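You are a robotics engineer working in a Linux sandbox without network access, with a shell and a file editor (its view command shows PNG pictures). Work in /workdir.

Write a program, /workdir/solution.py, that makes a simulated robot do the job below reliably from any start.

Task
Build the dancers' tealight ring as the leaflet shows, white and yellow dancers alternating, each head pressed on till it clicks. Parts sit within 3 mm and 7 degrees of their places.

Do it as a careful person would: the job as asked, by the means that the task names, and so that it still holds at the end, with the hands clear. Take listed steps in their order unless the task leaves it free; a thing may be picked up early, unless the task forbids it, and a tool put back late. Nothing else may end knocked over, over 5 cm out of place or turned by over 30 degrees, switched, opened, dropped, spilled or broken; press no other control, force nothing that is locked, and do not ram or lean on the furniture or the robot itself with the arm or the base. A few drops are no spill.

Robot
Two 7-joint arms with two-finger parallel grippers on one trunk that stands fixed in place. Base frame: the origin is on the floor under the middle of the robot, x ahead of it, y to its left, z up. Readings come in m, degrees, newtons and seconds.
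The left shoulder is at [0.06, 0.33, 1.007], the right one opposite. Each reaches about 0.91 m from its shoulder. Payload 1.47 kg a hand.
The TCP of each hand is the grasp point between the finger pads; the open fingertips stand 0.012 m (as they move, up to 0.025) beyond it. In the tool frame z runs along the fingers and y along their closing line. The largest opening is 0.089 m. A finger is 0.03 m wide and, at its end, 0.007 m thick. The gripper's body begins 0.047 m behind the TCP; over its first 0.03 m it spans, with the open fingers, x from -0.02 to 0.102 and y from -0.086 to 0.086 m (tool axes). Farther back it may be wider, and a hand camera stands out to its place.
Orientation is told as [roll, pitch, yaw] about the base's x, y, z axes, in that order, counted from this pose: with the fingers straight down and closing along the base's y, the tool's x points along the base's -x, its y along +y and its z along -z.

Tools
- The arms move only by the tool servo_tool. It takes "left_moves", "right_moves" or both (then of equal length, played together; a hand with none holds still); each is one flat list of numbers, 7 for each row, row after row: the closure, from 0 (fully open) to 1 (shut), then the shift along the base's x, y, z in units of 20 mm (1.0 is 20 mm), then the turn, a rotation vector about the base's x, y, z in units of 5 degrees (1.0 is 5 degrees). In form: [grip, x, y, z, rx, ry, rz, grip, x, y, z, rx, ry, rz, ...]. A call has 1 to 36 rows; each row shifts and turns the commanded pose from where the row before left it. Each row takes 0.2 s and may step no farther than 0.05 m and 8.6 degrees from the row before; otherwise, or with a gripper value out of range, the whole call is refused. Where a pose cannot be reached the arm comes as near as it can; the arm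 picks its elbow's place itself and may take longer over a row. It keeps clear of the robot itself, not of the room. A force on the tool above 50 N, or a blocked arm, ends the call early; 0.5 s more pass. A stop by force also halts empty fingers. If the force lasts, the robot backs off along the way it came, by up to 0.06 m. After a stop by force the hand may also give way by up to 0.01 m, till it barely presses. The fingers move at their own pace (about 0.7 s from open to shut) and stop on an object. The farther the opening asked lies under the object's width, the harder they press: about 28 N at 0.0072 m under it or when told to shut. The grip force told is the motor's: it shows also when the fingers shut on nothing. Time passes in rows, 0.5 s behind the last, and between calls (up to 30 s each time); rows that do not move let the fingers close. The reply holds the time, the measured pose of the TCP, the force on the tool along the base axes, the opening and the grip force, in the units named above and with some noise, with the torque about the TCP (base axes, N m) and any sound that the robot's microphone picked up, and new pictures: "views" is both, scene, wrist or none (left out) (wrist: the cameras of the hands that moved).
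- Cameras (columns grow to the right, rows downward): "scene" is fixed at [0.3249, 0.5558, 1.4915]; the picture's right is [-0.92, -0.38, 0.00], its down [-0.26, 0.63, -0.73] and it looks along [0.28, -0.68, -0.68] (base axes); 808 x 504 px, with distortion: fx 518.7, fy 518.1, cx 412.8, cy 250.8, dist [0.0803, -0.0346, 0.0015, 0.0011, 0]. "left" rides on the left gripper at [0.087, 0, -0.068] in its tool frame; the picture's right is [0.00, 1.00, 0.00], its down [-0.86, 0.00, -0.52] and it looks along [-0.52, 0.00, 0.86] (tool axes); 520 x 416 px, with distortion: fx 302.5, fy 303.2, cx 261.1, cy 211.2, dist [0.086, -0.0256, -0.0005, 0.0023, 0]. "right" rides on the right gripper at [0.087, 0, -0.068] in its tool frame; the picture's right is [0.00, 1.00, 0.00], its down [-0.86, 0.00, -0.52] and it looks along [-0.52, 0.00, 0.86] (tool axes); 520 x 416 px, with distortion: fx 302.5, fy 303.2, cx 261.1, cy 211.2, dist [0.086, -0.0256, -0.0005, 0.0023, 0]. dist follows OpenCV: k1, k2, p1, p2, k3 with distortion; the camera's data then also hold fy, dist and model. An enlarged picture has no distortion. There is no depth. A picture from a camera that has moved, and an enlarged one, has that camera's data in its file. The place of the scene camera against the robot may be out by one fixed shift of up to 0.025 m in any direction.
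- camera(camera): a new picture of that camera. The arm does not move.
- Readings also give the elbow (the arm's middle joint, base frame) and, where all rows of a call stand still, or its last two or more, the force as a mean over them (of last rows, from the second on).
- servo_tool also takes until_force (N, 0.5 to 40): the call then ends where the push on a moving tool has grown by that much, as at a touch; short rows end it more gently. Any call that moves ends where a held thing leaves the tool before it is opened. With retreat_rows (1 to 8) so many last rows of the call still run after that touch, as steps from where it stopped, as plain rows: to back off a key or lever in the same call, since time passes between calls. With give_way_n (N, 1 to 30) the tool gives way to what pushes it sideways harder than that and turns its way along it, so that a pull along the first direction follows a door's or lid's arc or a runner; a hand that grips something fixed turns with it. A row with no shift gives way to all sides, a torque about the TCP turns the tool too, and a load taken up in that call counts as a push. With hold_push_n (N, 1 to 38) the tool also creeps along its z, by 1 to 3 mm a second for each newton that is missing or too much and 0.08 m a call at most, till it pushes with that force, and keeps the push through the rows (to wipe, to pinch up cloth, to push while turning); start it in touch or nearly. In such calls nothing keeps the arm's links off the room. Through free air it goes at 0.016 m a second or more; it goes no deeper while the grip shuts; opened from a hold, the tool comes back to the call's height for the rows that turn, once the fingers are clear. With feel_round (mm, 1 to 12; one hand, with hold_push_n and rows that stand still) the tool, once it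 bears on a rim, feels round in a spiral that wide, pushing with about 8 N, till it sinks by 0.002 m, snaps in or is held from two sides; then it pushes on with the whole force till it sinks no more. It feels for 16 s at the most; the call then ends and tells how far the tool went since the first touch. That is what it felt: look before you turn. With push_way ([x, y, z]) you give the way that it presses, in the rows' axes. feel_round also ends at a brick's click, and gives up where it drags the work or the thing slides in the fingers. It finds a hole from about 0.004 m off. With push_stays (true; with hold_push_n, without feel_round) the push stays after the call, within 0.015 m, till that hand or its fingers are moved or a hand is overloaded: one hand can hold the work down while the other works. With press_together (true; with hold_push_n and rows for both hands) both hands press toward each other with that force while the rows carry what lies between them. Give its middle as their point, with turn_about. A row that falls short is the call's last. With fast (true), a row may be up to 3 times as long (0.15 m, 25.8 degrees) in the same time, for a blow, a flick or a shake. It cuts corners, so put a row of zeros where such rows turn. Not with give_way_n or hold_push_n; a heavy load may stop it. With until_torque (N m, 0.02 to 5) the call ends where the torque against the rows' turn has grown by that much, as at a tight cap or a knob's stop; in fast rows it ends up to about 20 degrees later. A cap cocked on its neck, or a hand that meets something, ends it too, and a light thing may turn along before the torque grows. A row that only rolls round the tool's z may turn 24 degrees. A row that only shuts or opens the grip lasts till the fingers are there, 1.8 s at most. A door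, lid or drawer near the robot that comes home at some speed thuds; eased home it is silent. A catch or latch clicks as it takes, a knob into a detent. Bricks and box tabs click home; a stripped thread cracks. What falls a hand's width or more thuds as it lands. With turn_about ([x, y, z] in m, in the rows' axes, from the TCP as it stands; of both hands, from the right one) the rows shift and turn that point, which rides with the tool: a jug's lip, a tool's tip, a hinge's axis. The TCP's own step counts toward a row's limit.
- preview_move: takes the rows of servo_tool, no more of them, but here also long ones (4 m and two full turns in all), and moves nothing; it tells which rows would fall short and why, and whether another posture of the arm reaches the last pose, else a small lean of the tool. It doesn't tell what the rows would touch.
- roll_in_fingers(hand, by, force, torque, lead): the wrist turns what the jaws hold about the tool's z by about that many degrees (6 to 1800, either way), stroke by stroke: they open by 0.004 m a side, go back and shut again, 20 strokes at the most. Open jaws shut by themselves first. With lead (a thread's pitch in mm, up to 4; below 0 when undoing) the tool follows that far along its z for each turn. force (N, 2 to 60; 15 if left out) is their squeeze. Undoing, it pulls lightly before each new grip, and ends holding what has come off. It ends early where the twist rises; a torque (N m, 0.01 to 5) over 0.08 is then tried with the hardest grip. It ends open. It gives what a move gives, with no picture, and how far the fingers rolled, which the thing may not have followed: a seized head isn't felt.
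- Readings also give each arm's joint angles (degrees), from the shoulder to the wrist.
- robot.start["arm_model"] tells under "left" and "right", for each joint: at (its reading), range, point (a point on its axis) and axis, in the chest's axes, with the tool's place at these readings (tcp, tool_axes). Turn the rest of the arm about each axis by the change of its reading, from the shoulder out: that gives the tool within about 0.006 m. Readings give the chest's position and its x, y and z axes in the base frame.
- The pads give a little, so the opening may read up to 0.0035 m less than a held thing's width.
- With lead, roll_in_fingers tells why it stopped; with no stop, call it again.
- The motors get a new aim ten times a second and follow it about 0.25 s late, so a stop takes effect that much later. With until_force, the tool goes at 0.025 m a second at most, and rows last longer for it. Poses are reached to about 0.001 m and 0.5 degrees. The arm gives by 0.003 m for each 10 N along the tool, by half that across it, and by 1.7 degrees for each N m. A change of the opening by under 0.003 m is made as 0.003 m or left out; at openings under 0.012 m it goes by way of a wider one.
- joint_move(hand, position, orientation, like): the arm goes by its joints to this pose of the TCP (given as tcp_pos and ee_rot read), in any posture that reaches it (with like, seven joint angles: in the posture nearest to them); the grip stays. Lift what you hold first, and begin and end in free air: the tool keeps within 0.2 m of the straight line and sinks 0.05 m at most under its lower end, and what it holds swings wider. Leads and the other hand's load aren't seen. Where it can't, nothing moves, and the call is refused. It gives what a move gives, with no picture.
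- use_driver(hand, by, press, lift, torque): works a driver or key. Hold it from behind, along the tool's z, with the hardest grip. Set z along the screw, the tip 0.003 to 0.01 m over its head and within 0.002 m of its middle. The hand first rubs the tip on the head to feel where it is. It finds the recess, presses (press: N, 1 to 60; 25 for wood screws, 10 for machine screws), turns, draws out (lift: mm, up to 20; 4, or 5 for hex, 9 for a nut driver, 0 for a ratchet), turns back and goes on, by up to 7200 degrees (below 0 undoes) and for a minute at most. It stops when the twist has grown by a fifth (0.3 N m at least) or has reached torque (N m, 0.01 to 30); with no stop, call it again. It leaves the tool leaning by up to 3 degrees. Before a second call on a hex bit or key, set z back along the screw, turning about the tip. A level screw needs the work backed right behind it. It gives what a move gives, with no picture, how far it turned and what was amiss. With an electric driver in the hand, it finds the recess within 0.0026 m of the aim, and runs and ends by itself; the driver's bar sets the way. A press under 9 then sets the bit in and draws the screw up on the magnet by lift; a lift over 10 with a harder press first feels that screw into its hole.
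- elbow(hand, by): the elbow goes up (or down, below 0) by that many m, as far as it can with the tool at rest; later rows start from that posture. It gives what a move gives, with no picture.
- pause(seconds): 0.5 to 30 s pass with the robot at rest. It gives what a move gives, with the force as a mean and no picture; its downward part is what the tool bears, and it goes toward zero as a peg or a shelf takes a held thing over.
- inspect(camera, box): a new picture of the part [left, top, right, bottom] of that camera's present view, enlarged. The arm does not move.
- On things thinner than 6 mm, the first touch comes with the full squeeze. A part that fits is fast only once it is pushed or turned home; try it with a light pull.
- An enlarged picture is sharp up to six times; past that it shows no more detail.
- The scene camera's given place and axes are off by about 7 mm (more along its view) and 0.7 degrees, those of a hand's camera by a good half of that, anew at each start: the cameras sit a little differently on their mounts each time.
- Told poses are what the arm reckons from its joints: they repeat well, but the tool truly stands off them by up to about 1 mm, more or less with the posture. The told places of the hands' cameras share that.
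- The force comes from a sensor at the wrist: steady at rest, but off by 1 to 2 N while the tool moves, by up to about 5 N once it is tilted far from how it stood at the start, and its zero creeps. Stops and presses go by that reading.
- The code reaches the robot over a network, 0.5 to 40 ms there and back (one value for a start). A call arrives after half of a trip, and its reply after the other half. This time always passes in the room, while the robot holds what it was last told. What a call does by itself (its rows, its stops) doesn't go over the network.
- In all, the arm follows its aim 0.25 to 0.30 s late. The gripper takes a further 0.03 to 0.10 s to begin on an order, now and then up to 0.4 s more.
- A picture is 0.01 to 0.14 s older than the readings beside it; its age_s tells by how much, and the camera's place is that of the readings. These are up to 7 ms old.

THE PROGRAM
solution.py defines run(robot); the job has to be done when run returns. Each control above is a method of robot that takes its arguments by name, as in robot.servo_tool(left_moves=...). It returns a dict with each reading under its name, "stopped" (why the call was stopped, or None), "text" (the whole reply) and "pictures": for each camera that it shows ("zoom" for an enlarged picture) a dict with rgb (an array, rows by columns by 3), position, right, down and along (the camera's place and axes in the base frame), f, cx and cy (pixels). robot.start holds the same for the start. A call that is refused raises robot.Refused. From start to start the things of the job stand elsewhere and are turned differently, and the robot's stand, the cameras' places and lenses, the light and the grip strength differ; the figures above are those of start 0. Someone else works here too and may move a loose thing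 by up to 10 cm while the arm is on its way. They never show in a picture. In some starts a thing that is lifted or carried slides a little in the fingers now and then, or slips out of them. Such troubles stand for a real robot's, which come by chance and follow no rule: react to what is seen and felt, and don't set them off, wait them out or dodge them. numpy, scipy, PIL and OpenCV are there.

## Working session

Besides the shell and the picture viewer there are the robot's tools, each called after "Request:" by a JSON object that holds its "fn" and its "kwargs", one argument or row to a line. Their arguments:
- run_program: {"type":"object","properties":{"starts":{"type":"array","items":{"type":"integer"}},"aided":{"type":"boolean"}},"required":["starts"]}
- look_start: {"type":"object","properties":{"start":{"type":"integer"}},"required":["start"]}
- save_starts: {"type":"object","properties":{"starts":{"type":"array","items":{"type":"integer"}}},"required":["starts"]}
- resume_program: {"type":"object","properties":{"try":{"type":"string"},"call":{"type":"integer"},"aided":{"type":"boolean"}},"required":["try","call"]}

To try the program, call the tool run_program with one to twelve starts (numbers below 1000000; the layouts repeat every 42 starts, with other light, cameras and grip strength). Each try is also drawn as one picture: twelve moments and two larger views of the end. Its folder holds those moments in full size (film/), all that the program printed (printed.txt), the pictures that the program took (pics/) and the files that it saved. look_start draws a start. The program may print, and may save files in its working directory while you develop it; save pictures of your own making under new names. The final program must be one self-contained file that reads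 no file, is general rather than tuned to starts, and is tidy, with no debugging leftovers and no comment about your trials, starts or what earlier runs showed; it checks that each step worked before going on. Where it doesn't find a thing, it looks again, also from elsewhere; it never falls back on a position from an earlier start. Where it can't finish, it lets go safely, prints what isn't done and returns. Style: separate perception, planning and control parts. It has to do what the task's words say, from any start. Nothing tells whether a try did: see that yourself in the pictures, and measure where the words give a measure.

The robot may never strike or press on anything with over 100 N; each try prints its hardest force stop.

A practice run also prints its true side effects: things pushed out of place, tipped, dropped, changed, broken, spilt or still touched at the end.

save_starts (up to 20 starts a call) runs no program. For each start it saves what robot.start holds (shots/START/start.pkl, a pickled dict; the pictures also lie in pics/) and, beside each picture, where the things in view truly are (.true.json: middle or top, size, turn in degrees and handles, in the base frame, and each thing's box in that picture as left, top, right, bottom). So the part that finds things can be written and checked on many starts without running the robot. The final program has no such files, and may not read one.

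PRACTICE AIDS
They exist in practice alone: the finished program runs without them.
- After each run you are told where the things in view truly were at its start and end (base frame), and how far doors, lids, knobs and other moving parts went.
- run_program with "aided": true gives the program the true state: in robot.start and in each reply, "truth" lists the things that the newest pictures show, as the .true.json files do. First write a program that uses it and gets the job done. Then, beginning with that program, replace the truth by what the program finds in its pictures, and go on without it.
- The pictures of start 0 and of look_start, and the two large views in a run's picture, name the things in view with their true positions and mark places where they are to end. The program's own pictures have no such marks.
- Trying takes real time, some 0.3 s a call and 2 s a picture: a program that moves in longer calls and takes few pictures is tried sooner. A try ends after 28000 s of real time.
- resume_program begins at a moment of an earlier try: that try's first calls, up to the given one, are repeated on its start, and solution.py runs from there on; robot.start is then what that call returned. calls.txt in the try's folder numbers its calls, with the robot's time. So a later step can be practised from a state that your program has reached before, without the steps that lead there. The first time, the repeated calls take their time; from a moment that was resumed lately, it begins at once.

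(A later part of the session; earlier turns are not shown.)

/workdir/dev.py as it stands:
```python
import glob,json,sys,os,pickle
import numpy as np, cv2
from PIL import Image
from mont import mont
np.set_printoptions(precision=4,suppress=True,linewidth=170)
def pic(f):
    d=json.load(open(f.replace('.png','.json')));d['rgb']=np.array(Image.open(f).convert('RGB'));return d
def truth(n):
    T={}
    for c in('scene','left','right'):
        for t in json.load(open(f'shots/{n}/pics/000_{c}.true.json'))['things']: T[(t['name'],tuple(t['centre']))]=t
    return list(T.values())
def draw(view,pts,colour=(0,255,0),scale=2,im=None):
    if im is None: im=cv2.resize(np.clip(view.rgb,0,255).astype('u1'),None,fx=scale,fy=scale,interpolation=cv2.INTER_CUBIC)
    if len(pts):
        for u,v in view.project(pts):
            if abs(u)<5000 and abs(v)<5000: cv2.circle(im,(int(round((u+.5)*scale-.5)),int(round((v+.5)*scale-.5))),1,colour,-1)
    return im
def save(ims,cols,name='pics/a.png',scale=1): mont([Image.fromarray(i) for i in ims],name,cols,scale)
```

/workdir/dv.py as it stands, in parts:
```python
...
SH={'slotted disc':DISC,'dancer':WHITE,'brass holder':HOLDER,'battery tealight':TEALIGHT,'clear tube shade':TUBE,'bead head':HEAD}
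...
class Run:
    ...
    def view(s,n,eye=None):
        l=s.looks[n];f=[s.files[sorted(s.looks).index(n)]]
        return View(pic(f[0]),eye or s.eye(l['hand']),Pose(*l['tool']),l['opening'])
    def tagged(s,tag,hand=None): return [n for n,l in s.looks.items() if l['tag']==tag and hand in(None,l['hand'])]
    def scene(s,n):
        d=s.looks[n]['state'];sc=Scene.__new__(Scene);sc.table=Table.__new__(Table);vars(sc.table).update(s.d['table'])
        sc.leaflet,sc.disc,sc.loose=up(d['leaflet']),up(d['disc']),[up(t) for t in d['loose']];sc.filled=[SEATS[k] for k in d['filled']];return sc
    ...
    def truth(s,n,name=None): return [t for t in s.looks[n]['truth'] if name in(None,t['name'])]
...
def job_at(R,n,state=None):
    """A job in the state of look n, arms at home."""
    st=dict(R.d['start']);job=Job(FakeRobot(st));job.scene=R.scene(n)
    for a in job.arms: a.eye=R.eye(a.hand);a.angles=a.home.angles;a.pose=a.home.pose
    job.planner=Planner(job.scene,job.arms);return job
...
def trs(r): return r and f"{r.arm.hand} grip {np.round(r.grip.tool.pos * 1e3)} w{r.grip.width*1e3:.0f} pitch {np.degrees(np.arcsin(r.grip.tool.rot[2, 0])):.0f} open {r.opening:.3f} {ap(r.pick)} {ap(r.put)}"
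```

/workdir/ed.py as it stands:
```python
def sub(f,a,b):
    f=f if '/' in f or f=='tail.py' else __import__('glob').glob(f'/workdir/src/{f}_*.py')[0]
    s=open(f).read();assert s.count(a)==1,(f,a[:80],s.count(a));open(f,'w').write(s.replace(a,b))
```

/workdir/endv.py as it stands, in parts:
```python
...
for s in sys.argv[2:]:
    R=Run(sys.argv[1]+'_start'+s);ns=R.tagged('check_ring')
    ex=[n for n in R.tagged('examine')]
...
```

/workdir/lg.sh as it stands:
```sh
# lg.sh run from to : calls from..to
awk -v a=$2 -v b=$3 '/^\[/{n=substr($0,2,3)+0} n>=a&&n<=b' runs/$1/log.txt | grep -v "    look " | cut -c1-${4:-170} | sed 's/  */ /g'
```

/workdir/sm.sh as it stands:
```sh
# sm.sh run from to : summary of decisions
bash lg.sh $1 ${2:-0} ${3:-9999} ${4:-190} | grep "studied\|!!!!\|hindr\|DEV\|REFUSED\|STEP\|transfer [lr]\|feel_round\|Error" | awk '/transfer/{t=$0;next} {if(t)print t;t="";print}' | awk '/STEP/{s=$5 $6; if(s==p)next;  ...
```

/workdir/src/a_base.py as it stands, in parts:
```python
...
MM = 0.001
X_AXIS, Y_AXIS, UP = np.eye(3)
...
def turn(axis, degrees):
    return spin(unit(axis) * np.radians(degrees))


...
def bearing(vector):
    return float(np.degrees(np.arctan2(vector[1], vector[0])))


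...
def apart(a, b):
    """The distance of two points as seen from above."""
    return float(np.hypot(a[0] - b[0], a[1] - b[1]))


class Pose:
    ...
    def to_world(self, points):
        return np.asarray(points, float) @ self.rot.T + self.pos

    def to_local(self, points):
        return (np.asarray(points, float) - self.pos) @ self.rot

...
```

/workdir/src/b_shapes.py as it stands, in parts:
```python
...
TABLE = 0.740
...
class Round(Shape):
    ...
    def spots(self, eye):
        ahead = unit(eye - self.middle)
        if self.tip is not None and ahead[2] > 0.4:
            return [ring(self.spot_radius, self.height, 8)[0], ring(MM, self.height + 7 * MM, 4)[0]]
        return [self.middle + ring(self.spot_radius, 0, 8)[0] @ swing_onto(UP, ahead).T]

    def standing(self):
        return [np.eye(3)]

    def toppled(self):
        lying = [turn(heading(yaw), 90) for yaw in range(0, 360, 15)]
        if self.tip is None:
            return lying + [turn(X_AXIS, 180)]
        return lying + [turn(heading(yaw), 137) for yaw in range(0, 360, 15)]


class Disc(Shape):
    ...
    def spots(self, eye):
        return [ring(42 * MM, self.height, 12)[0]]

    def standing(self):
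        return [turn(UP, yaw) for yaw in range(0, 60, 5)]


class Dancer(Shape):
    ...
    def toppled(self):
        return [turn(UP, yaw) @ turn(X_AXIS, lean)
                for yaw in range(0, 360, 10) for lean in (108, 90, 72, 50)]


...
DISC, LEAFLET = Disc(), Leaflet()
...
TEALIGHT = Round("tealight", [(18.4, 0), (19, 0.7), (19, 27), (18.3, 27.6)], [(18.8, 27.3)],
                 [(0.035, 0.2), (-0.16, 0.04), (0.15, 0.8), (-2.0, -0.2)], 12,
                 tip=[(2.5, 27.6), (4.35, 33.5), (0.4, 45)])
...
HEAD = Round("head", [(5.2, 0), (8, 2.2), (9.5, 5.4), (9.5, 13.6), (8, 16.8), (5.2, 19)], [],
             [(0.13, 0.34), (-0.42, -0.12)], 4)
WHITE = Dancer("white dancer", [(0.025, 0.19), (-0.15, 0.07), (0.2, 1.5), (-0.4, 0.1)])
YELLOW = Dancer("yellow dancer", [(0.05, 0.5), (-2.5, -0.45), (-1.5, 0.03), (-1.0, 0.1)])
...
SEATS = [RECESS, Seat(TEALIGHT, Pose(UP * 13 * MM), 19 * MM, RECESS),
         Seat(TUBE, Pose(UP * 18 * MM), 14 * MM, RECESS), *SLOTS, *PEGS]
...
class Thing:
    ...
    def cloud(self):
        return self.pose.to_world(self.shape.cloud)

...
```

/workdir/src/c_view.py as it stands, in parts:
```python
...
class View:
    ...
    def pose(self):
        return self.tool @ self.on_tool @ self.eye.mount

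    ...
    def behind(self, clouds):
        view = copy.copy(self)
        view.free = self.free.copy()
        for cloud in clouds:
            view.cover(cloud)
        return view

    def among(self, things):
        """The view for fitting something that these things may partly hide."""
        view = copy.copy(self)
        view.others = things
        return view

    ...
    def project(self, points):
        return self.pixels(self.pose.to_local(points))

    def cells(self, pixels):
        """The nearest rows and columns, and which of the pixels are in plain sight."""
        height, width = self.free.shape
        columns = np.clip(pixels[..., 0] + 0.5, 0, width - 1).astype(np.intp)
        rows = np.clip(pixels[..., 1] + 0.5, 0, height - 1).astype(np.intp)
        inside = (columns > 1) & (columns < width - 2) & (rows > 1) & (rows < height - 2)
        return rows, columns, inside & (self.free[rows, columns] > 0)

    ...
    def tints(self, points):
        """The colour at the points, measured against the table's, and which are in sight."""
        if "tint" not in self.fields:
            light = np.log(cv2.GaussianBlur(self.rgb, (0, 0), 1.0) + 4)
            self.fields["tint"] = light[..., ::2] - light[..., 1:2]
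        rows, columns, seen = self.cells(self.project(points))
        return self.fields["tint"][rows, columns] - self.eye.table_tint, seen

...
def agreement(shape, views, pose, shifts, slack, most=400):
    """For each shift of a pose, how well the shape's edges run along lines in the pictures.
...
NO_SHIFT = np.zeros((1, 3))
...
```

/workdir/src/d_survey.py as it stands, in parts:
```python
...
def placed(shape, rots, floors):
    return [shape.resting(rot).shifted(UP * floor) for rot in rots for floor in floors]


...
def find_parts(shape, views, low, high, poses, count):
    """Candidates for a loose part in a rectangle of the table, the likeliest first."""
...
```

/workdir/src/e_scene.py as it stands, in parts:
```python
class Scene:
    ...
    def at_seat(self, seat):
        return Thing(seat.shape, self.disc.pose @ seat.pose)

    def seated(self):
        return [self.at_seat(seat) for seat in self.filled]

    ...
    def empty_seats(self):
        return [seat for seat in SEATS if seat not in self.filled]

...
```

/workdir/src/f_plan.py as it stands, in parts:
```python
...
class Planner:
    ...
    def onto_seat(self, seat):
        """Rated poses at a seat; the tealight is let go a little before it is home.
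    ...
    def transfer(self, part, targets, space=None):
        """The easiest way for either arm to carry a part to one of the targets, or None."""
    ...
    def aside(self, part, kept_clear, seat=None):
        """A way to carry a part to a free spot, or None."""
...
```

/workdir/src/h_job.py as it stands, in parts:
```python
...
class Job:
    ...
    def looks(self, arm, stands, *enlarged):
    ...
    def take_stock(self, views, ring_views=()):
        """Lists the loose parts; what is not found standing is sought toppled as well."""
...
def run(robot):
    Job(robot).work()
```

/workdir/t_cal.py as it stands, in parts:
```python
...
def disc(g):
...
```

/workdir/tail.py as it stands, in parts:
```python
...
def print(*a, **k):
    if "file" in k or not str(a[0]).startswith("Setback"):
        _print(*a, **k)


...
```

```bash
cd /workdir && cp -r src src_bak_023 && for s in 93 94 100 89; do echo "== $s"; grep -n "DEV DROP\|!!!!" runs/023_start$s/log.txt | cut -c1-150 | head -14; done; cat reg.py | head -40
```

```text
== 93
194:[130  188.7] DEV DROP tube at 0.62 [ 0.6594 -0.1123  0.9095]
196:[131  189.9] !!!! TROUBLE DEV dropped tube @ fill/_insert2
341:[204  330.4] DEV DROP white dancer at 0.51 [0.6511 0.2368 0.9238]
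343:[205  331.5] !!!! TROUBLE DEV dropped white dancer @ fill/_insert2
686:[399  639.4] DEV DROP yellow dancer at 0.22 [0.6328 0.4492 0.9145]
688:[400  640.6] !!!! TROUBLE DEV dropped yellow dancer @ fill/_insert2
839:[475  763.5] !!!! TROUBLE no loose yellow dancer is in sight @ fill/choose
916:[500  801.6] !!!! TROUBLE no loose yellow dancer is in sight @ fill/choose
993:[525  857.8] !!!! TROUBLE no loose yellow dancer is in sight @ fill/choose
1070:[550  913.8] !!!! TROUBLE no loose yellow dancer is in sight @ fill/choose
1147:[575  972.2] !!!! TROUBLE no loose yellow dancer is in sight @ fill/choose
1224:[600 1026.1] !!!! TROUBLE no loose yellow dancer is in sight @ fill/choose
1301:[625 1080.9] !!!! TROUBLE no loose yellow dancer is in sight @ fill/choose
1378:[650 1141.9] !!!! TROUBLE no loose yellow dancer is in sight @ fill/choose
== 94
152:[102  158.8] DEV DROP holder at 0.64 [0.5783 0.0599 0.8884]
154:[103  159.9] !!!! TROUBLE DEV dropped holder @ fill/_insert2
489:[293  455.4] DEV DROP white dancer at 0.42 [0.6297 0.2106 0.9261]
491:[294  457.4] !!!! TROUBLE DEV dropped white dancer @ fill/_insert2
785:[459  716.8] DEV DROP yellow dancer at 0.93 [0.6183 0.0971 0.9152]
787:[460  718.0] !!!! TROUBLE DEV dropped yellow dancer @ fill/_insert2
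938:[535  842.9] !!!! TROUBLE no loose yellow dancer is in sight @ fill/choose
1015:[560  882.3] !!!! TROUBLE no loose yellow dancer is in sight @ fill/choose
1091:[585  956.6] !!!! TROUBLE no loose yellow dancer is in sight @ fill/choose
1167:[610 1008.0] !!!! TROUBLE no loose yellow dancer is in sight @ fill/choose
1244:[635 1070.4] !!!! TROUBLE no loose yellow dancer is in sight @ fill/choose
1321:[660 1133.4] !!!! TROUBLE no loose yellow dancer is in sight @ fill/choose
1397:[685 1199.1] !!!! TROUBLE no loose yellow dancer is in sight @ fill/choose
1474:[710 1257.6] !!!! TROUBLE no loose yellow dancer is in sight @ fill/choose
== 100
185:[123  192.4] !!!! TROUBLE the tealight is not where it was @ fill/put_aside/pick/confirmed
362:[214  337.8] DEV DROP tube at 0.53 [ 0.6937 -0.0479  0.9122]
364:[215  339.7] !!!! TROUBLE DEV dropped tube @ fill/_insert2
604:[309  523.0] !!!! TROUBLE the tube slipped out of the fingers @ fill/pick/rise/move/line/rows/call
746:[381  659.5] DEV DROP white dancer at 0.78 [0.6655 0.1291 0.9171]
748:[382  660.6] !!!! TROUBLE DEV dropped white dancer @ fill/_insert2
875:[448  785.0] !!!! TROUBLE the white dancer slipped out of the fingers @ fill/_insert2/insert/travel/fly/swing/call
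943:[473  821.2] !!!! TROUBLE no loose white dancer is in sight @ fill/choose
1010:[498  888.8] !!!! TROUBLE no loose white dancer is in sight @ fill/choose
1078:[523  957.9] !!!! TROUBLE no loose white dancer is in sight @ fill/choose
1146:[548 1026.5] !!!! TROUBLE no loose white dancer is in sight @ fill/choose
1213:[573 1095.6] !!!! TROUBLE no loose white dancer is in sight @ fill/choose
1281:[598 1169.7] !!!! TROUBLE no loose white dancer is in sight @ fill/choose
1348:[623 1242.8] !!!! TROUBLE no loose white dancer is in sight @ fill/choose
== 89
96:[ 64  106.2] DEV DROP holder at 0.49 [ 0.4291 -0.0617  0.9058]
98:[ 65  107.4] !!!! TROUBLE DEV dropped holder @ fill/_insert2
354:[209  314.3] DEV DROP white dancer at 0.7 [0.4544 0.1485 0.9167]
356:[210  315.4] !!!! TROUBLE DEV dropped white dancer @ fill/_insert2
464:[260  411.7] !!!! TROUBLE no loose white dancer is in sight @ fill/choose
533:[285  453.0] !!!! TROUBLE no loose white dancer is in sight @ fill/choose
602:[310  520.0] !!!! TROUBLE no loose white dancer is in sight @ fill/choose
671:[335  587.2] !!!! TROUBLE no loose white dancer is in sight @ fill/choose
741:[360  654.6] !!!! TROUBLE no loose white dancer is in sight @ fill/choose
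811:[385  725.7] !!!! TROUBLE no loose white dancer is in sight @ fill/choose
882:[410  793.3] !!!! TROUBLE no loose white dancer is in sight @ fill/choose
952:[435  863.4] !!!! TROUBLE no loose white dancer is in sight @ fill/choose
1022:[460  932.3] !!!! TROUBLE no loose white dancer is in sight @ fill/choose
1092:[485 1002.6] !!!! TROUBLE no loose white dancer is in sight @ fill/choose
from dv import *
import dv
def true_list(s): 
    return [t for t in truth(s) if t['name'] in SH]
def views_of(R,tag,eyes,first,count): return [R.view(n,eyes[R.looks[n]['hand']]) for n in R.tagged(tag)[first:first+count]]
def know(name,stock=True):
    R=Run(name);eyes={'left':Eye(),'right':Eye()};V=views_of(R,'survey',eyes,0,6)
    for e in eyes.values(): learn_table_tint([v for v in V if v.eye is e])
    sc=Scene(V);sc.find_disc(V);out=f'{name} disc {sc.disc.score:.2f} leaf {sc.leaflet.score:.2f}'
    for k in (0,6):
        C=views_of(R,'get_to_know',eyes,k,6)
        if C[0].eye is eyes['right'] and k: break
        sc.disc=calibrate(C,sc.disc);out+=f' | {sc.disc.score:.2f} m {np.round(C[0].eye.mount.pos*1e3,1)}'
    sc.table=Table(V)
    return R,eyes,V,sc,out
def stock(name):
    R,eyes,V,sc,out=know(name);A=views_of(R,'take_stock',eyes,0,3);t0=time.time()
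    job=Job(FakeRobot(R.d['start']));job.scene=sc;job.planner=Planner(sc,job.arms);job.looks=lambda *a:A
    job.take_stock(V)
    T=[t for t in true_list(int(name.split('start')[1])) if t['name']!='slotted disc'];good={};bad=[]
    for p in sc.loose:
        q=min(T,key=lambda t:apart(t['centre'],p.middle))
        if apart(q['centre'],p.middle)<.008 and (SH[q['name']] is p.shape or q['name']=='dancer' and p.shape is YELLOW): good.setdefault(p.shape.name,[]).append(p.score)
        else: bad.append(f'{p.shape.name[:5]}:{p.score:.2f}')
    print(name,sum(map(len,good.values())),' '.join(f'{k[:4]}:{min(v):.2f}' for k,v in sorted(good.items())),'FALSE',*bad,f'{time.time()-t0:.0f}s',flush=True)
if __name__=='__main__':
    for name in sys.argv[2:]:
        name=os.path.basename(name)
        if sys.argv[1]=='know': print(know(name)[-1],flush=True)
        else: stock(name)
```

```bash
cd /workdir && cat > x.py <<'EOF'
from ed import sub
sub('b','''        return [turn(UP, yaw) @ turn(X_AXIS, lean)
                for yaw in range(0, 360, 10) for lean in (108, 90, 72, 50)]''','''        on_edge = turn(Y_AXIS, bearing(np.subtract(self.ELBOWS, self.FOOT)))
        tips = [turn(X_AXIS, lean) for lean in (108, 90, 72, 50)] + [on_edge]
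        return [turn(UP, yaw) @ tip for yaw in range(0, 360, 10) for tip in tips]''')
EOF
python x.py
cat > restock.py <<'EOF'
from dv import *
def last_stock(name,k=-1):
    R=Run(name);S=R.tagged('survey');groups=[S[i:i+6] for i in range(0,len(S)-5,6)];g=groups[k]
    nxt=min([n for n in S if n>g[-1]]+[10**6])
    ring=[n for n in R.tagged('check_ring') if g[-1]<n<nxt][:2];asl=[n for n in R.tagged('take_stock') if g[-1]<n<nxt]
    job=job_at(R,(asl or ring)[-1]);lost=R.looks[g[0]]['state']['lost'];job.lost=lost and _SH[lost]
    return R,job,[R.view(n) for n in g],[R.view(n) for n in ring],[R.view(n) for n in asl],g
import dv;_SH=dv._SHAPES
def alltruth(R,ns):
    out=[]
    for n in ns:
        for t in R.truth(n):
            if not any(np.linalg.norm(np.subtract(t['centre'],o['centre']))<.002 and t['name']==o['name'] for o in out): out.append(t)
    return out
def show(p,T):
    c=p.pose.to_world(UP*(.0225 if p.shape is TEALIGHT else p.shape.height/2));q=min((t for t in T if t['name'] in SH and (SH[t['name']] is p.shape or t['name']=='dancer' and p.shape is YELLOW)),key=lambda t:np.linalg.norm(c-t['centre']))
    return f"{p.shape.name} {np.round(c,3)} lean {p.lean:.0f} ny {p.pose.rot[2,1]:.2f} sc {p.score:.2f} err {np.linalg.norm(c-q['centre'])*1e3:.0f} (tilt {q['tilt']})"
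if __name__=='__main__':
  for s in sys.argv[1:]:
    R,job,V,ring,asl,g=last_stock(s);job.looks=lambda *a:asl;t0=time.time();job.take_stock(V,ring)
    T=alltruth(R,g);print(s,'lost',job.lost and job.lost.name,f'{time.time()-t0:.0f}s')
    for p in job.scene.loose:
        if p.shape is job.lost: print('   ',show(p,T))
EOF
python restock.py 023_start93 023_start94 023_start100 023_start89
```

```text
023_start93 lost yellow dancer 14s
    yellow dancer [0.685 0.466 0.761] lean 78 ny 0.00 sc 0.54 err 3 (tilt 78)
023_start94 lost yellow dancer 18s
    yellow dancer [0.673 0.084 0.764] lean 78 ny -0.07 sc 0.66 err 2 (tilt 78)
023_start100 lost white dancer 82s
    white dancer [0.711 0.105 0.763] lean 78 ny 0.01 sc 0.65 err 2 (tilt 78)
    white dancer [0.608 0.175 0.761] lean 78 ny 0.01 sc 0.56 err 3 (tilt 78)
    white dancer [0.5   0.473 0.771] lean 77 ny -0.07 sc 0.41 err 212 (tilt 0)
023_start89 lost white dancer 106s
```

```bash
cd /workdir && cat > t_edge.py <<'EOF'
from restock import *
for s in ('023_start93','023_start94','023_start100'):
    R,job,V,ring,asl,g=last_stock(s);job.looks=lambda *a:asl;job.take_stock(V,ring);sc=job.scene;P=job.planner
    pickle.dump([(p.shape.name,p.pose.pos,p.pose.rot,p.score) for p in sc.loose],open(f'/tmp/loose_{s}.pkl','wb'))
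    for p in [p for p in sc.loose if p.shape is job.lost and p.score>.5]:
        seat=sc.empty_seats()[0];t0=time.time()
        t=P.transfer(p,P.onto_seat(seat));print(s,np.round(p.middle,3),'direct',trs(t))
        if not t: print('   aside',trs(P.aside(p,[sc.disc.middle],seat)))
EOF
python t_edge.py; cat endv.py
```

```text
023_start93 [0.685 0.466 0.761] direct None
   aside None
023_start94 [0.673 0.084 0.764] direct None
   aside None
023_start100 [0.711 0.105 0.763] direct None
   aside None
023_start100 [0.608 0.175 0.761] direct left grip [-3.  0. 81.] w8 pitch -12 open 0.028 [[0.573 0.187 0.772] tilt 66 cam -18 c40 lean 78 z 0.7522] [[0.539 0.05  0.829] tilt 12 cam -117 c25 lean 0 z 0.7480]
from dv import *
ims=[]
for s in sys.argv[2:]:
    R=Run(sys.argv[1]+'_start'+s);ns=R.tagged('check_ring')
    ex=[n for n in R.tagged('examine')]
    for n in (ns[-1],):
        im=cv2.resize(R.view(n).rgb.astype(np.uint8)[...,::-1],(400,320));cv2.putText(im,f'{s}:{n}',(5,20),0,.7,(0,0,255),2);ims.append(im)
while len(ims)%4: ims.append(ims[0]*0)
cv2.imwrite('pics/a.png',np.vstack([np.hstack(ims[i:i+4]) for i in range(0,len(ims),4)]))
```

```bash
cd /workdir && cat > v2.py <<'EOF'
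from restock import *
# v2.py run... : last ring views side by side
rows=[]
for s in sys.argv[1:]:
    R,job,V,ring,asl,g=last_stock(s)
    rows.append(np.hstack([cv2.resize(v.rgb.astype(np.uint8),(520,416)) for v in ring]))
cv2.imwrite('pics/a.png',np.vstack(rows)[...,::-1])
EOF
python v2.py 023_start89 023_start88 023_start84
```

```text
(no output)
```

View /workdir/pics/a.png

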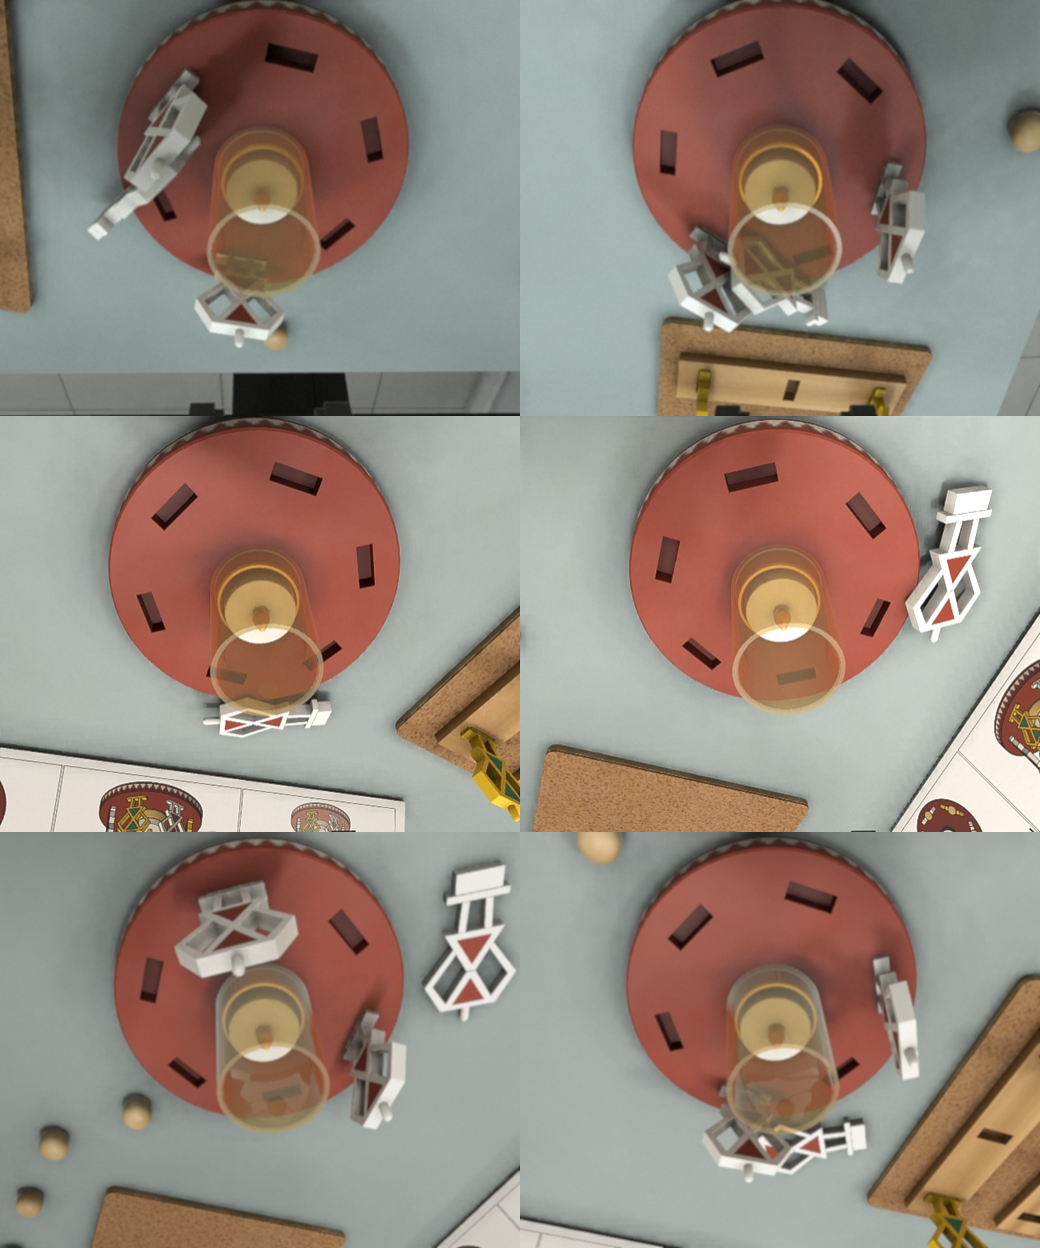

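```bash
cd /workdir && for s in 84 88 86 90; do echo "== $s"; bash sm.sh 023_start$s 0 9999 170 | awk '/DEV DROP/{buf=""} {buf=buf "\n" $0} END{print buf}' | head -16 | cut -c1-170; done
```

```text
== 84

[276 424.1] DEV DROP white dancer at 0.42 [0.6703 0.1391 0.9153]
[277 425.2] !!!! TROUBLE DEV dropped white dancer @ fill/_insert2
[306 499.9] studied white dancer [0.673 0.0722 0.7542] lean 84.6 yaw 16.8 sc 0.79 | err [-1. 0.2 0.2] tilt 85 yaw 17.0 
[306 499.9] hindrances [] 
[306 499.9] !!!! TROUBLE no hand can take the white dancer @ fill/unblock
[335 585.5] studied white dancer [0.674 0.0725 0.7547] lean 84.8 yaw 16.8 sc 0.81 | err [-0. 0.5 0.7] tilt 85 yaw 17.0 
[335 585.5] hindrances [] 
[335 585.5] !!!! TROUBLE no hand can take the white dancer @ fill/unblock
[364 678.2] studied white dancer [0.6738 0.0724 0.755 ] lean 84.8 yaw 16.8 sc 0.82 | err [-0.2 0.4 1. ] tilt 85 yaw 17.0 
[364 678.2] hindrances [] 
[364 678.2] !!!! TROUBLE no hand can take the white dancer @ fill/unblock
[393 769.7] studied white dancer [0.6735 0.0718 0.7543] lean 84.8 yaw 16.8 sc 0.80 | err [-0.5 -0.2 0.3] tilt 85 yaw 17.0 
[393 769.7] hindrances [] 
[393 769.7] !!!! TROUBLE no hand can take the white dancer @ fill/unblock
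[422 859.4] studied white dancer [0.6734 0.0716 0.7538] lean 85.0 yaw 16.9 sc 0.81 | err [-0.6 -0.4 -0.2] tilt 85 yaw 17.0 
== 88

[208 328.7] DEV DROP white dancer at 0.86 [0.6553 0.0891 0.9225]
[209 329.9] !!!! TROUBLE DEV dropped white dancer @ fill/_insert2
[238 400.1] studied white dancer [0.6813 0.0799 0.7532] lean 85.0 yaw 19.4 sc 0.81 | err [-0.7 0.9 0.2] tilt 85 yaw -161.0 
[238 400.1] hindrances [] 
[238 400.1] !!!! TROUBLE no hand can take the white dancer @ fill/unblock
[267 481.4] studied white dancer [0.6815 0.0797 0.7537] lean 85.0 yaw 19.1 sc 0.80 | err [-0.5 0.7 0.7] tilt 85 yaw -161.0 
[267 481.4] hindrances [] 
[267 481.4] !!!! TROUBLE no hand can take the white dancer @ fill/unblock
[296 567.2] studied white dancer [0.6817 0.0798 0.7536] lean 85.0 yaw 19.3 sc 0.83 | err [-0.3 0.8 0.6] tilt 85 yaw -161.0 
[296 567.2] hindrances [] 
[296 567.2] !!!! TROUBLE no hand can take the white dancer @ fill/unblock
[325 656.7] studied white dancer [0.6814 0.0795 0.7534] lean 85.0 yaw 19.4 sc 0.82 | err [-0.6 0.5 0.4] tilt 85 yaw -161.0 
[325 656.7] hindrances [] 
[325 656.7] !!!! TROUBLE no hand can take the white dancer @ fill/unblock
[354 750.1] studied white dancer [0.6817 0.0797 0.7533] lean 84.9 yaw 19.3 sc 0.82 | err [-0.3 0.7 0.3] tilt 85 yaw -161.0 
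== 86

[392 613.1] DEV DROP yellow dancer at 0.54 [0.5355 0.366 0.9145]
[393 614.2] !!!! TROUBLE DEV dropped yellow dancer @ fill/_insert2
[422 683.7] studied yellow dancer [0.4546 0.2979 0.7914] lean 0.1 yaw 82.7 sc 0.70 | err [-0.4 0.9 0.4] tilt 0 yaw -97.0 
[422 683.7] transfer left grip [ 0. 0. 82.] pitch 0 open 0.028 [[0.455 0.298 0.83 ] tilt 0 cam 83 c3] [[0.52 0.149 0.83 ] tilt 0 cam 23 c1] 
[443 707.9] ==== STEP filled 7
[447 711.8] studied yellow dancer [0.4875 0.3307 0.7604] lean 89.0 yaw -98.9 sc 0.61 | err [-0.5 0.7 1.4] tilt 90 yaw 81.0 
[447 711.8] hindrances [('yellow dancer', array([0.55, 0.38, 0.79]), False), ('head', array([0.46, 0.4 , 0.75]), False), ('head', array([0.48, 0.42, 0.75]), False)] (0.3
[451 723.6] studied yellow dancer [0.5422 0.3776 0.7908] lean 12.2 yaw 83.4 sc 0.66 | err [-0.8 0.6 -0.2] tilt 12 yaw -97.0 
[451 723.6] transfer left grip [ 0. 0. 82.] pitch 0 open 0.028 [[0.55 0.377 0.828] tilt 12 cam 83 c18] [[0.576 0.52 0.822] tilt 0 cam 30 c0] 
[474 758.9] studied yellow dancer [0.5761 0.5203 0.7832] lean 0.1 yaw 29.6 sc 0.78 | err [0.1 0.3 0.2] tilt 0 yaw -150.0 
[474 758.9] transfer left grip [ 0. 0. 82.] pitch 0 open 0.028 [[0.576 0.52 0.821] tilt 0 cam 30 c0] [[0.507 0.043 0.83 ] tilt 0 cam -37 c15] 
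[495 783.0] ==== STEP filled 8
[499 788.1] studied yellow dancer [0.4872 0.33 0.758 ] lean 90.3 yaw -99.0 sc 0.81 | err [-0.8 -0. -1. ] tilt 90 yaw 81.0 
[499 788.1] hindrances [] 
[499 788.1] !!!! TROUBLE no hand can take the yellow dancer @ fill/unblock
== 90

[114 170.9] DEV DROP tube at 0.49 [ 0.5594 -0.1545 0.9098]
[115 172.1] !!!! TROUBLE DEV dropped tube @ fill/_insert2
[115 172.1] ==== STEP filled 2
[146 246.8] studied tube [ 0.453 -0.1582 0.7657] lean 90.1 yaw -87.1 sc 0.86 | err [ 1. -0.2 -0.3] tilt 90 yaw -86.0 
[146 246.8] hindrances [] 
[146 246.8] !!!! TROUBLE no hand can take the tube @ fill/unblock
[177 320.3] studied tube [ 0.4534 -0.1584 0.7664] lean 91.6 yaw -115.4 sc 0.82 | err [ 1.4 -0.4 0.4] tilt 90 yaw -86.0 
[177 320.3] hindrances [] 
[177 320.3] !!!! TROUBLE no hand can take the tube @ fill/unblock
[208 399.8] studied tube [ 0.4532 -0.1581 0.7659] lean 89.7 yaw -78.7 sc 0.80 | err [ 1.2 -0.1 -0.1] tilt 90 yaw -86.0 
[208 399.8] hindrances [] 
[208 399.8] !!!! TROUBLE no hand can take the tube @ fill/unblock
[239 477.7] studied tube [ 0.4531 -0.1581 0.7656] lean 90.2 yaw 101.4 sc 0.88 | err [ 1.1 -0.1 -0.4] tilt 90 yaw -86.0 
[239 477.7] hindrances [] 
[239 477.7] !!!! TROUBLE no hand can take the tube @ fill/unblock
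```

```bash
cd /workdir && cat cover.py | head -50; cat > v3.py <<'EOF'
from restock import *
# v3.py run n [n..] : those looks side by side
R=Run(sys.argv[1]);ims=[]
for n in sys.argv[2:]:
    n=int(n);n=min(R.looks,key=lambda k:abs(k-n));im=cv2.resize(R.view(n).rgb.astype(np.uint8)[...,::-1],(450,360));cv2.putText(im,f'{n}',(5,20),0,.7,(0,0,255),2);ims.append(im)
while len(ims)%3 and len(ims)>3: ims.append(ims[0]*0)
cv2.imwrite('pics/a.png',np.vstack([np.hstack(ims[i:i+3]) for i in range(0,len(ims),3)]))
EOF
python v3.py 023_start86 497 499; cp pics/a.png pics/b.png; python v3.py 023_start90 144 146; python - <<'EOF'
import cv2,numpy as np
cv2.imwrite('/workdir/pics/a.png',np.vstack([cv2.imread('/workdir/pics/b.png'),cv2.imread('/workdir/pics/a.png')]))
EOF
```

```text
# coverage of the planner for fallen parts: python cover.py RUN shape nfilled count
from dv import *
def trial(R,kind,nf,count,seed=0,draw_=True):
    job=job_at(R,R.tagged('insert')[0]);sc,pl=job.scene,job.planner
    first=job_at(R,R.tagged('examine')[0]).scene
    rng=np.random.default_rng(seed)
    sc.filled=SEATS[:nf];seat=SEATS[nf];shape=seat.shape
    loose=[]
    for s in (WHITE,YELLOW,HEAD):
        loose+=[t for t in first.loose if t.shape is s][:sc.needed(s)-(s is shape)]
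    res=[];S=2
    im=cv2.cvtColor(np.clip((Space(sc.table,sc.things()[:2]+sc.seated()+loose).heights[0]-.73)/.06*200,0,200).astype(np.uint8),cv2.COLOR_GRAY2BGR);im=cv2.resize(im,None,fx=S,fy=S)
    while len(res)<count:
        if shape is HEAD:
            p=sc.disc.middle+heading(rng.uniform(0,360))*rng.uniform(.04,.2);rot=shape.toppled()[rng.integers(25)] if rng.random()<.6 else np.eye(3)
        else:
            a=sc.table.rack+rng.normal(0,.04,3);b=sc.disc.middle+rng.normal(0,.04,3);p=a+(b-a)*np.clip(rng.uniform(-.3,1.3),0,1)+heading(rng.uniform(0,360))*.045
            rot=turn(UP,rng.uniform(0,360))@turn(X_AXIS,90)
        sc.loose=list(loose);h=Space(sc.table,sc.things()).heights[0]
        t=Thing(shape,shape.resting(rot).shifted(at_height(p,0)));under=h[map_cells(t.cloud)]
        if under.max()>.77 or under.min()<.73: continue
        if (under>under.max()-.001).mean()<.55: continue
        t=Thing(shape,t.pose.shifted(UP*float(under.max())),.8);sc.loose.append(t)
        k=0 if pl.can_take(t,pl.space(t)) else 1 if pl.can_take(t,pl.space(*sc.loose)) else 3 if pl.can_take(t,pl.space(*sc.loose,*[s for s in sc.filled if (s in SLOTS or s.shape is TUBE) and all(o.base is not s for o in sc.filled)])) else 2
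        res.append(k)
        P=t.cloud[::3];rr,cc=map_cells(P)
        for x,y in zip(rr,cc): im[x*S:x*S+S,y*S:y*S+S]=[(0,255,0),(0,200,255),(0,0,255),(255,120,0)][k]
    print(R.dir[-12:],shape.name,nf,np.bincount(res,minlength=4))
    r,c=map_cells(sc.disc.middle);return im[(r-110)*S:(r+110)*S,(c-110)*S:(c+200)*S][::-1,::-1]
if __name__=='__main__':
    ims=[trial(Run(r),None,nf,int(sys.argv[2])) for r in ('017_start15','017_start18','017_start13') for nf in eval(sys.argv[1])]
    k=len(eval(sys.argv[1]));cv2.imwrite('pics/a.png',np.vstack([np.hstack(ims[i:i+k]) for i in range(0,len(ims),k)]))
```

View /workdir/pics/a.png

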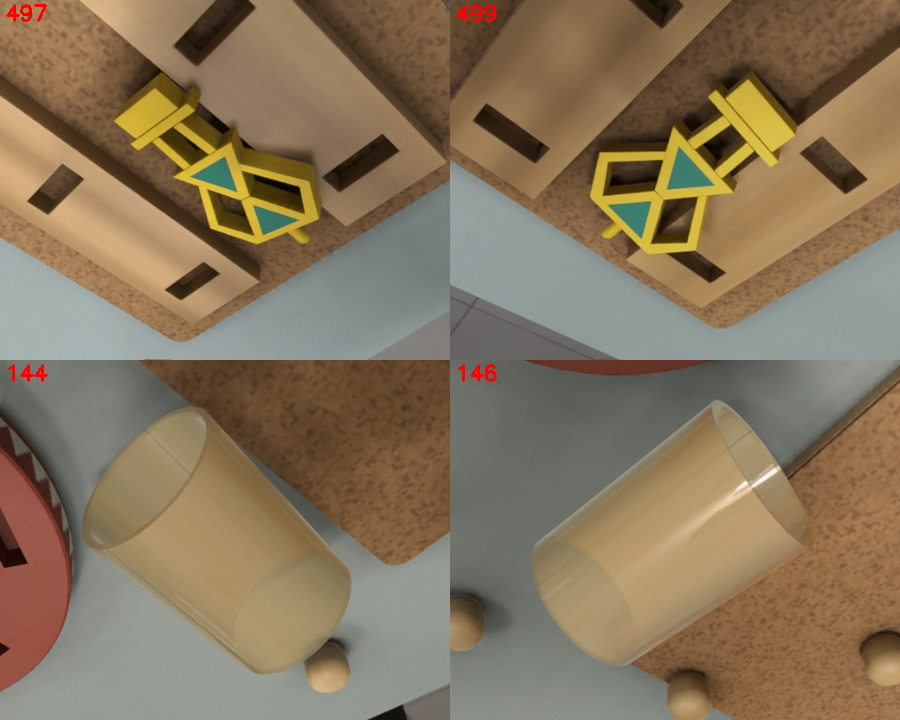

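```bash
cd /workdir && cat > t_ring.py <<'EOF'
from restock import *
for s in ('023_start89','023_start85','023_start91'):
  for k in (-1,-2,-3,-4):
    R,job,V,ring,asl,g=last_stock(s,k);sc=job.scene;shape=job.lost;T=alltruth(R,g);c=sc.disc.middle
    if k==-1: print(s,shape.name,[(np.round(t['centre'],3),t['tilt']) for t in T if t['name'] in SH and apart(t['centre'],c)<.1 and SH[t['name']] is (WHITE if shape is YELLOW else shape)],np.round(c,3))
    for mode in ('mask','among'):
        t0=time.time()
        solid=[t for t in sc.seated() if isinstance(t.shape,Dancer) or t.shape is HEAD]
        views=[v.behind([t.cloud[::11] for t in solid]) for v in ring] if mode=='mask' else [v.among(solid) for v in ring]
        rots=shape.standing() if shape is HEAD else shape.toppled()
        poses=placed(shape,rots,(TABLE,TABLE+DISC.height))+placed(shape,shape.standing(),(.7806,))
        f=find_parts(shape,views,c-.12,c+.12,poses,1)
        print('  ',k,mode,f'{time.time()-t0:.0f}s',[show(p,T).split(']')[1] for p in f][:3])
EOF
python t_ring.py
```

```text
023_start89 white dancer [(array([0.495, 0.111, 0.78 ]), 77), (array([0.43 , 0.062, 0.791]), 0), (array([0.53 , 0.094, 0.791]), 0)] [0.489 0.049 0.749]
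   -1 mask 2s []
   -1 among 5s []
   -2 mask 3s []
   -2 among 6s [' lean 77 ny -0.02 sc 0.44 err 2 (tilt 77)']
   -3 mask 4s [' lean 77 ny -0.03 sc 0.50 err 3 (tilt 77)']
   -3 among 6s [' lean 77 ny -0.16 sc 0.63 err 1 (tilt 77)']
   -4 mask 4s [' lean 78 ny -0.09 sc 0.47 err 2 (tilt 77)']
   -4 among 6s [' lean 77 ny -0.18 sc 0.60 err 1 (tilt 77)']
023_start85 white dancer [(array([0.55 , 0.036, 0.791]), 0), (array([0.492, 0.02 , 0.823]), 20), (array([0.448, 0.059, 0.791]), 0)] [0.492 0.018 0.749]
   -1 mask 3s []
   -1 among 5s []
   -2 mask 3s []
   -2 among 6s []
   -3 mask 3s []
   -3 among 7s []
   -4 mask 3s []
   -4 among 5s []
023_start91 head [(array([0.493, 0.148, 0.834]), 0), (array([0.59 , 0.189, 0.834]), 0), (array([0.578, 0.084, 0.834]), 0), (array([0.556, 0.127, 0.791]), 116), (array([0.529, 0.197, 0.834]), 0), (array([0.517, 0.092, 0.834]), 0)] [0.554 0.141 0.749]
   -1 mask 0s [' lean 0 ny 0.00 sc 0.43 err 27 (tilt 116)', ' lean 0 ny -0.00 sc 0.39 err 49 (tilt 116)']
   -1 among 1s [' lean 0 ny 0.00 sc 0.43 err 27 (tilt 116)', ' lean 0 ny -0.00 sc 0.39 err 49 (tilt 116)']
   -2 mask 0s [' lean 0 ny 0.00 sc 0.51 err 2 (tilt 116)', ' lean 0 ny -0.00 sc 0.39 err 49 (tilt 116)', ' lean 0 ny -0.00 sc 0.36 err 93 (tilt 0)']
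   -2 among 1s [' lean 0 ny 0.00 sc 0.51 err 2 (tilt 116)', ' lean 0 ny -0.00 sc 0.36 err 93 (tilt 0)']
   -3 mask 0s [' lean 0 ny -0.00 sc 0.55 err 1 (tilt 116)']
   -3 among 0s [' lean 0 ny -0.00 sc 0.59 err 1 (tilt 116)', ' lean 0 ny 0.00 sc 0.36 err 48 (tilt 116)', ' lean 0 ny -0.00 sc 0.35 err 71 (tilt 116)']
   -4 mask 0s [' lean 0 ny -0.00 sc 0.47 err 2 (tilt 116)', ' lean 0 ny 0.00 sc 0.42 err 48 (tilt 116)', ' lean 0 ny -0.00 sc 0.37 err 29 (tilt 116)']
   -4 among 1s [' lean 0 ny -0.00 sc 0.47 err 2 (tilt 116)', ' lean 0 ny 0.00 sc 0.42 err 48 (tilt 116)']
```

```bash
cd /workdir && grep -v "    \. " runs/023_start92/log.txt | awk '/DEV DROP tube/{f=1} f' | grep -v "look\|two_look" | cut -c1-170 | head -42; python - <<'EOF'
from dv import *
R=Run('023_start92');print(R.tagged('check_ring'))
EOF
```

```text
[116  177.7] DEV DROP tube at 0.21 [ 0.6165 -0.0786  0.9095]
[117  178.9] !!!! TROUBLE DEV dropped tube @ fill/_insert2
[117  178.9] ==== STEP filled 2 real 213
[132  195.7] find_disc disc [0.5352 0.1108 0.749 ] lean 0.0 yaw 49.6 sc 0.84 | err [-1.8 -0.2  0. ] tilt 0 yaw -101.0 ; leaflet [0.708  0.1193 0.8699] lean 0.0 yaw -1.8 s
[136  201.7] follow_disc disc [0.5362 0.1109 0.749 ] lean 0.0 yaw 49.1 sc 0.92 | err [-0.8 -0.1  0. ] tilt 0 yaw -101.0 (0.1s)
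[136  201.7] seen_at_seat tealight [0.5363 0.1104 0.7754] lean 0.1 yaw 48.9 sc 0.00 | err [-0.7 -0.6  0.4] tilt 0 yaw 54.0 (0.0s)
[136  201.7] seen_at_seat tealight [0.5363 0.1104 0.7754] lean 0.3 yaw 49.0 sc 0.00 | err [-0.7 -0.6  0.4] tilt 0 yaw 54.0 (0.0s)
[136  201.7] holds False (0.1s)
[136  201.7] seen_at_seat holder [0.5371 0.11   0.76  ] lean 0.1 yaw 49.4 sc 0.33 | err [-0.9 -1.  -0. ] tilt 0 yaw -60.0 (0.0s)
[136  201.7] seen_at_seat holder [0.537  0.1094 0.7609] lean 6.1 yaw 48.7 sc 0.17 | err [-1.  -1.6  0.9] tilt 0 yaw -60.0 (0.0s)
[136  201.7] holds True (0.1s)
[136  201.7] seen_at_seat tube [0.5369 0.1101 0.7955] lean 0.3 yaw 49.6 sc 0.01 | err [-67.1 307.1  21.5] tilt 90 yaw 136.0 (0.0s)
[136  201.7] seen_at_seat tube [0.5372 0.1099 0.7958] lean 1.9 yaw 49.4 sc 0.00 | err [-66.8 306.9  21.8] tilt 90 yaw 136.0 (0.0s)
[136  201.7] holds False (0.1s)
[136  201.7] seen_at_seat white dancer [0.576  0.1569 0.7915] lean 0.2 yaw 139.5 sc 0.00 | err [  44.  -192.1    0.5] tilt 0 yaw -86.0 (0.0s)
[136  201.7] seen_at_seat white dancer [0.5764 0.1566 0.7915] lean 2.2 yaw 139.9 sc 0.00 | err [  44.4 -192.4    0.5] tilt 0 yaw -86.0 (0.0s)
[136  201.7] holds False (0.1s)
[136  201.7] seen_at_seat white dancer [0.4766 0.1224 0.7914] lean 0.2 yaw -101.1 sc 0.00 | err [  14.6 -221.6    0.4] tilt 0 yaw -86.0 (0.0s)
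[136  201.7] seen_at_seat white dancer [0.4764 0.122  0.7905] lean 1.9 yaw -101.0 sc 0.00 | err [  14.4 -222.    -0.5] tilt 0 yaw -86.0 (0.0s)
[136  201.7] holds False (0.1s)
[136  201.7] seen_at_seat white dancer [0.5563 0.0528 0.7915] lean 0.0 yaw 18.8 sc -0.00 | err [  24.3 -296.2    0.5] tilt 0 yaw -86.0 (0.1s)
[136  201.7] seen_at_seat white dancer [0.5564 0.0529 0.7903] lean 2.4 yaw 20.1 sc -0.00 | err [  24.4 -296.1   -0.7] tilt 0 yaw -86.0 (0.0s)
[136  201.7] holds False (0.1s)
[136  201.7] seen_at_seat yellow dancer [0.5153 0.1688 0.7915] lean 0.2 yaw -162.0 sc 0.00 | err [ -16.7 -180.2    0.5] tilt 0 yaw -86.0 (0.0s)
[136  201.7] seen_at_seat yellow dancer [0.5154 0.1687 0.7913] lean 1.4 yaw -161.2 sc 0.00 | err [ -16.6 -180.3    0.3] tilt 0 yaw -86.0 (0.0s)
[136  201.7] holds False (0.1s)
[136  201.7] seen_at_seat yellow dancer [0.4968 0.0655 0.7916] lean 0.1 yaw -42.6 sc -0.00 | err [  34.8 -278.5    0.6] tilt 0 yaw -86.0 (0.0s)
[136  201.7] seen_at_seat yellow dancer [0.4966 0.0657 0.7917] lean 0.1 yaw -43.3 sc -0.00 | err [  34.6 -278.3    0.7] tilt 0 yaw -86.0 (0.0s)
[136  201.7] holds False (0.1s)
[136  201.7] seen_at_seat yellow dancer [0.5958 0.0996 0.7915] lean 0.2 yaw 82.8 sc 0.00 | err [  -6.2 -255.4    0.5] tilt 0 yaw -86.0 (0.0s)
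[136  201.7] seen_at_seat yellow dancer [0.5958 0.0993 0.7917] lean 1.8 yaw 81.9 sc 0.00 | err [  -6.2 -255.7    0.7] tilt 0 yaw -86.0 (0.0s)
[136  201.7] holds False (0.1s)
[142  213.6] list_loose 
        tealight [0.728  0.3149 0.7622] lean 3.8 yaw 0.2 sc 0.60
        white dancer [0.4542 0.4332 0.7921] lean 0.4 yaw 94.1 sc 0.57
        head [ 0.3672 -0.103   0.7523] lean 0.1 yaw -0.0 sc 0.74
        yellow dancer [0.5238 0.4381 0.7919] lean 0.3 yaw 94.4 sc 0.52
        white dancer [0.5936 0.443  0.7918] lean 0.2 yaw 94.2 sc 0.52
        white dancer [0.5301 0.3485 0.792 ] lean 0.2 yaw 94.4 sc 0.52
        yellow dancer [0.4606 0.3436 0.7918] lean 0.3 yaw 94.3 sc 0.50
        tube [ 0.6043 -0.1974  0.7737] lean 90.6 yaw -45.9 sc 0.65
        yellow dancer [0.5998 0.3533 0.7919] lean 0.2 yaw 94.2 sc 0.50
[134, 136, 167, 169, 196, 198, 249, 251, 309, 311, 338, 340, 367, 369, 392, 394, 429, 431, 530, 532, 563, 565]
```

```bash
cd /workdir && python v3.py 023_start92 134 136 167 && python - <<'EOF'
from dv import *
R=Run('023_start92');sc=R.scene(136);V=[R.view(134),R.view(136)];t=sc.at_seat(SEATS[1])
print(agreement(TEALIGHT,V,t.pose,NO_SHIFT,.5*MM))
for v in V:
    for sp in TEALIGHT.spots(t.pose.to_local(v.pose.pos)): print(np.round(v.tints(t.pose.to_world(sp))[0].mean(0),3),v.rgb[v.cells(v.project(t.pose.to_world(sp)))[:2]].mean(0))
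print(TEALIGHT.tints)
EOF
```

```text
[0.8682]
[0.026 0.041] [253.875 254.    249.75 ]
[ 0.327 -1.02 ] [253.5  186.75  59.25]
[0.026 0.053] [254.875 254.875 253.875]
[ 0.308 -1.   ] [253.75 190.25  62.75]
[[[ 0.035  0.2  ]
  [-0.16   0.04 ]]

 [[ 0.15   0.8  ]
  [-2.    -0.2  ]]]
```

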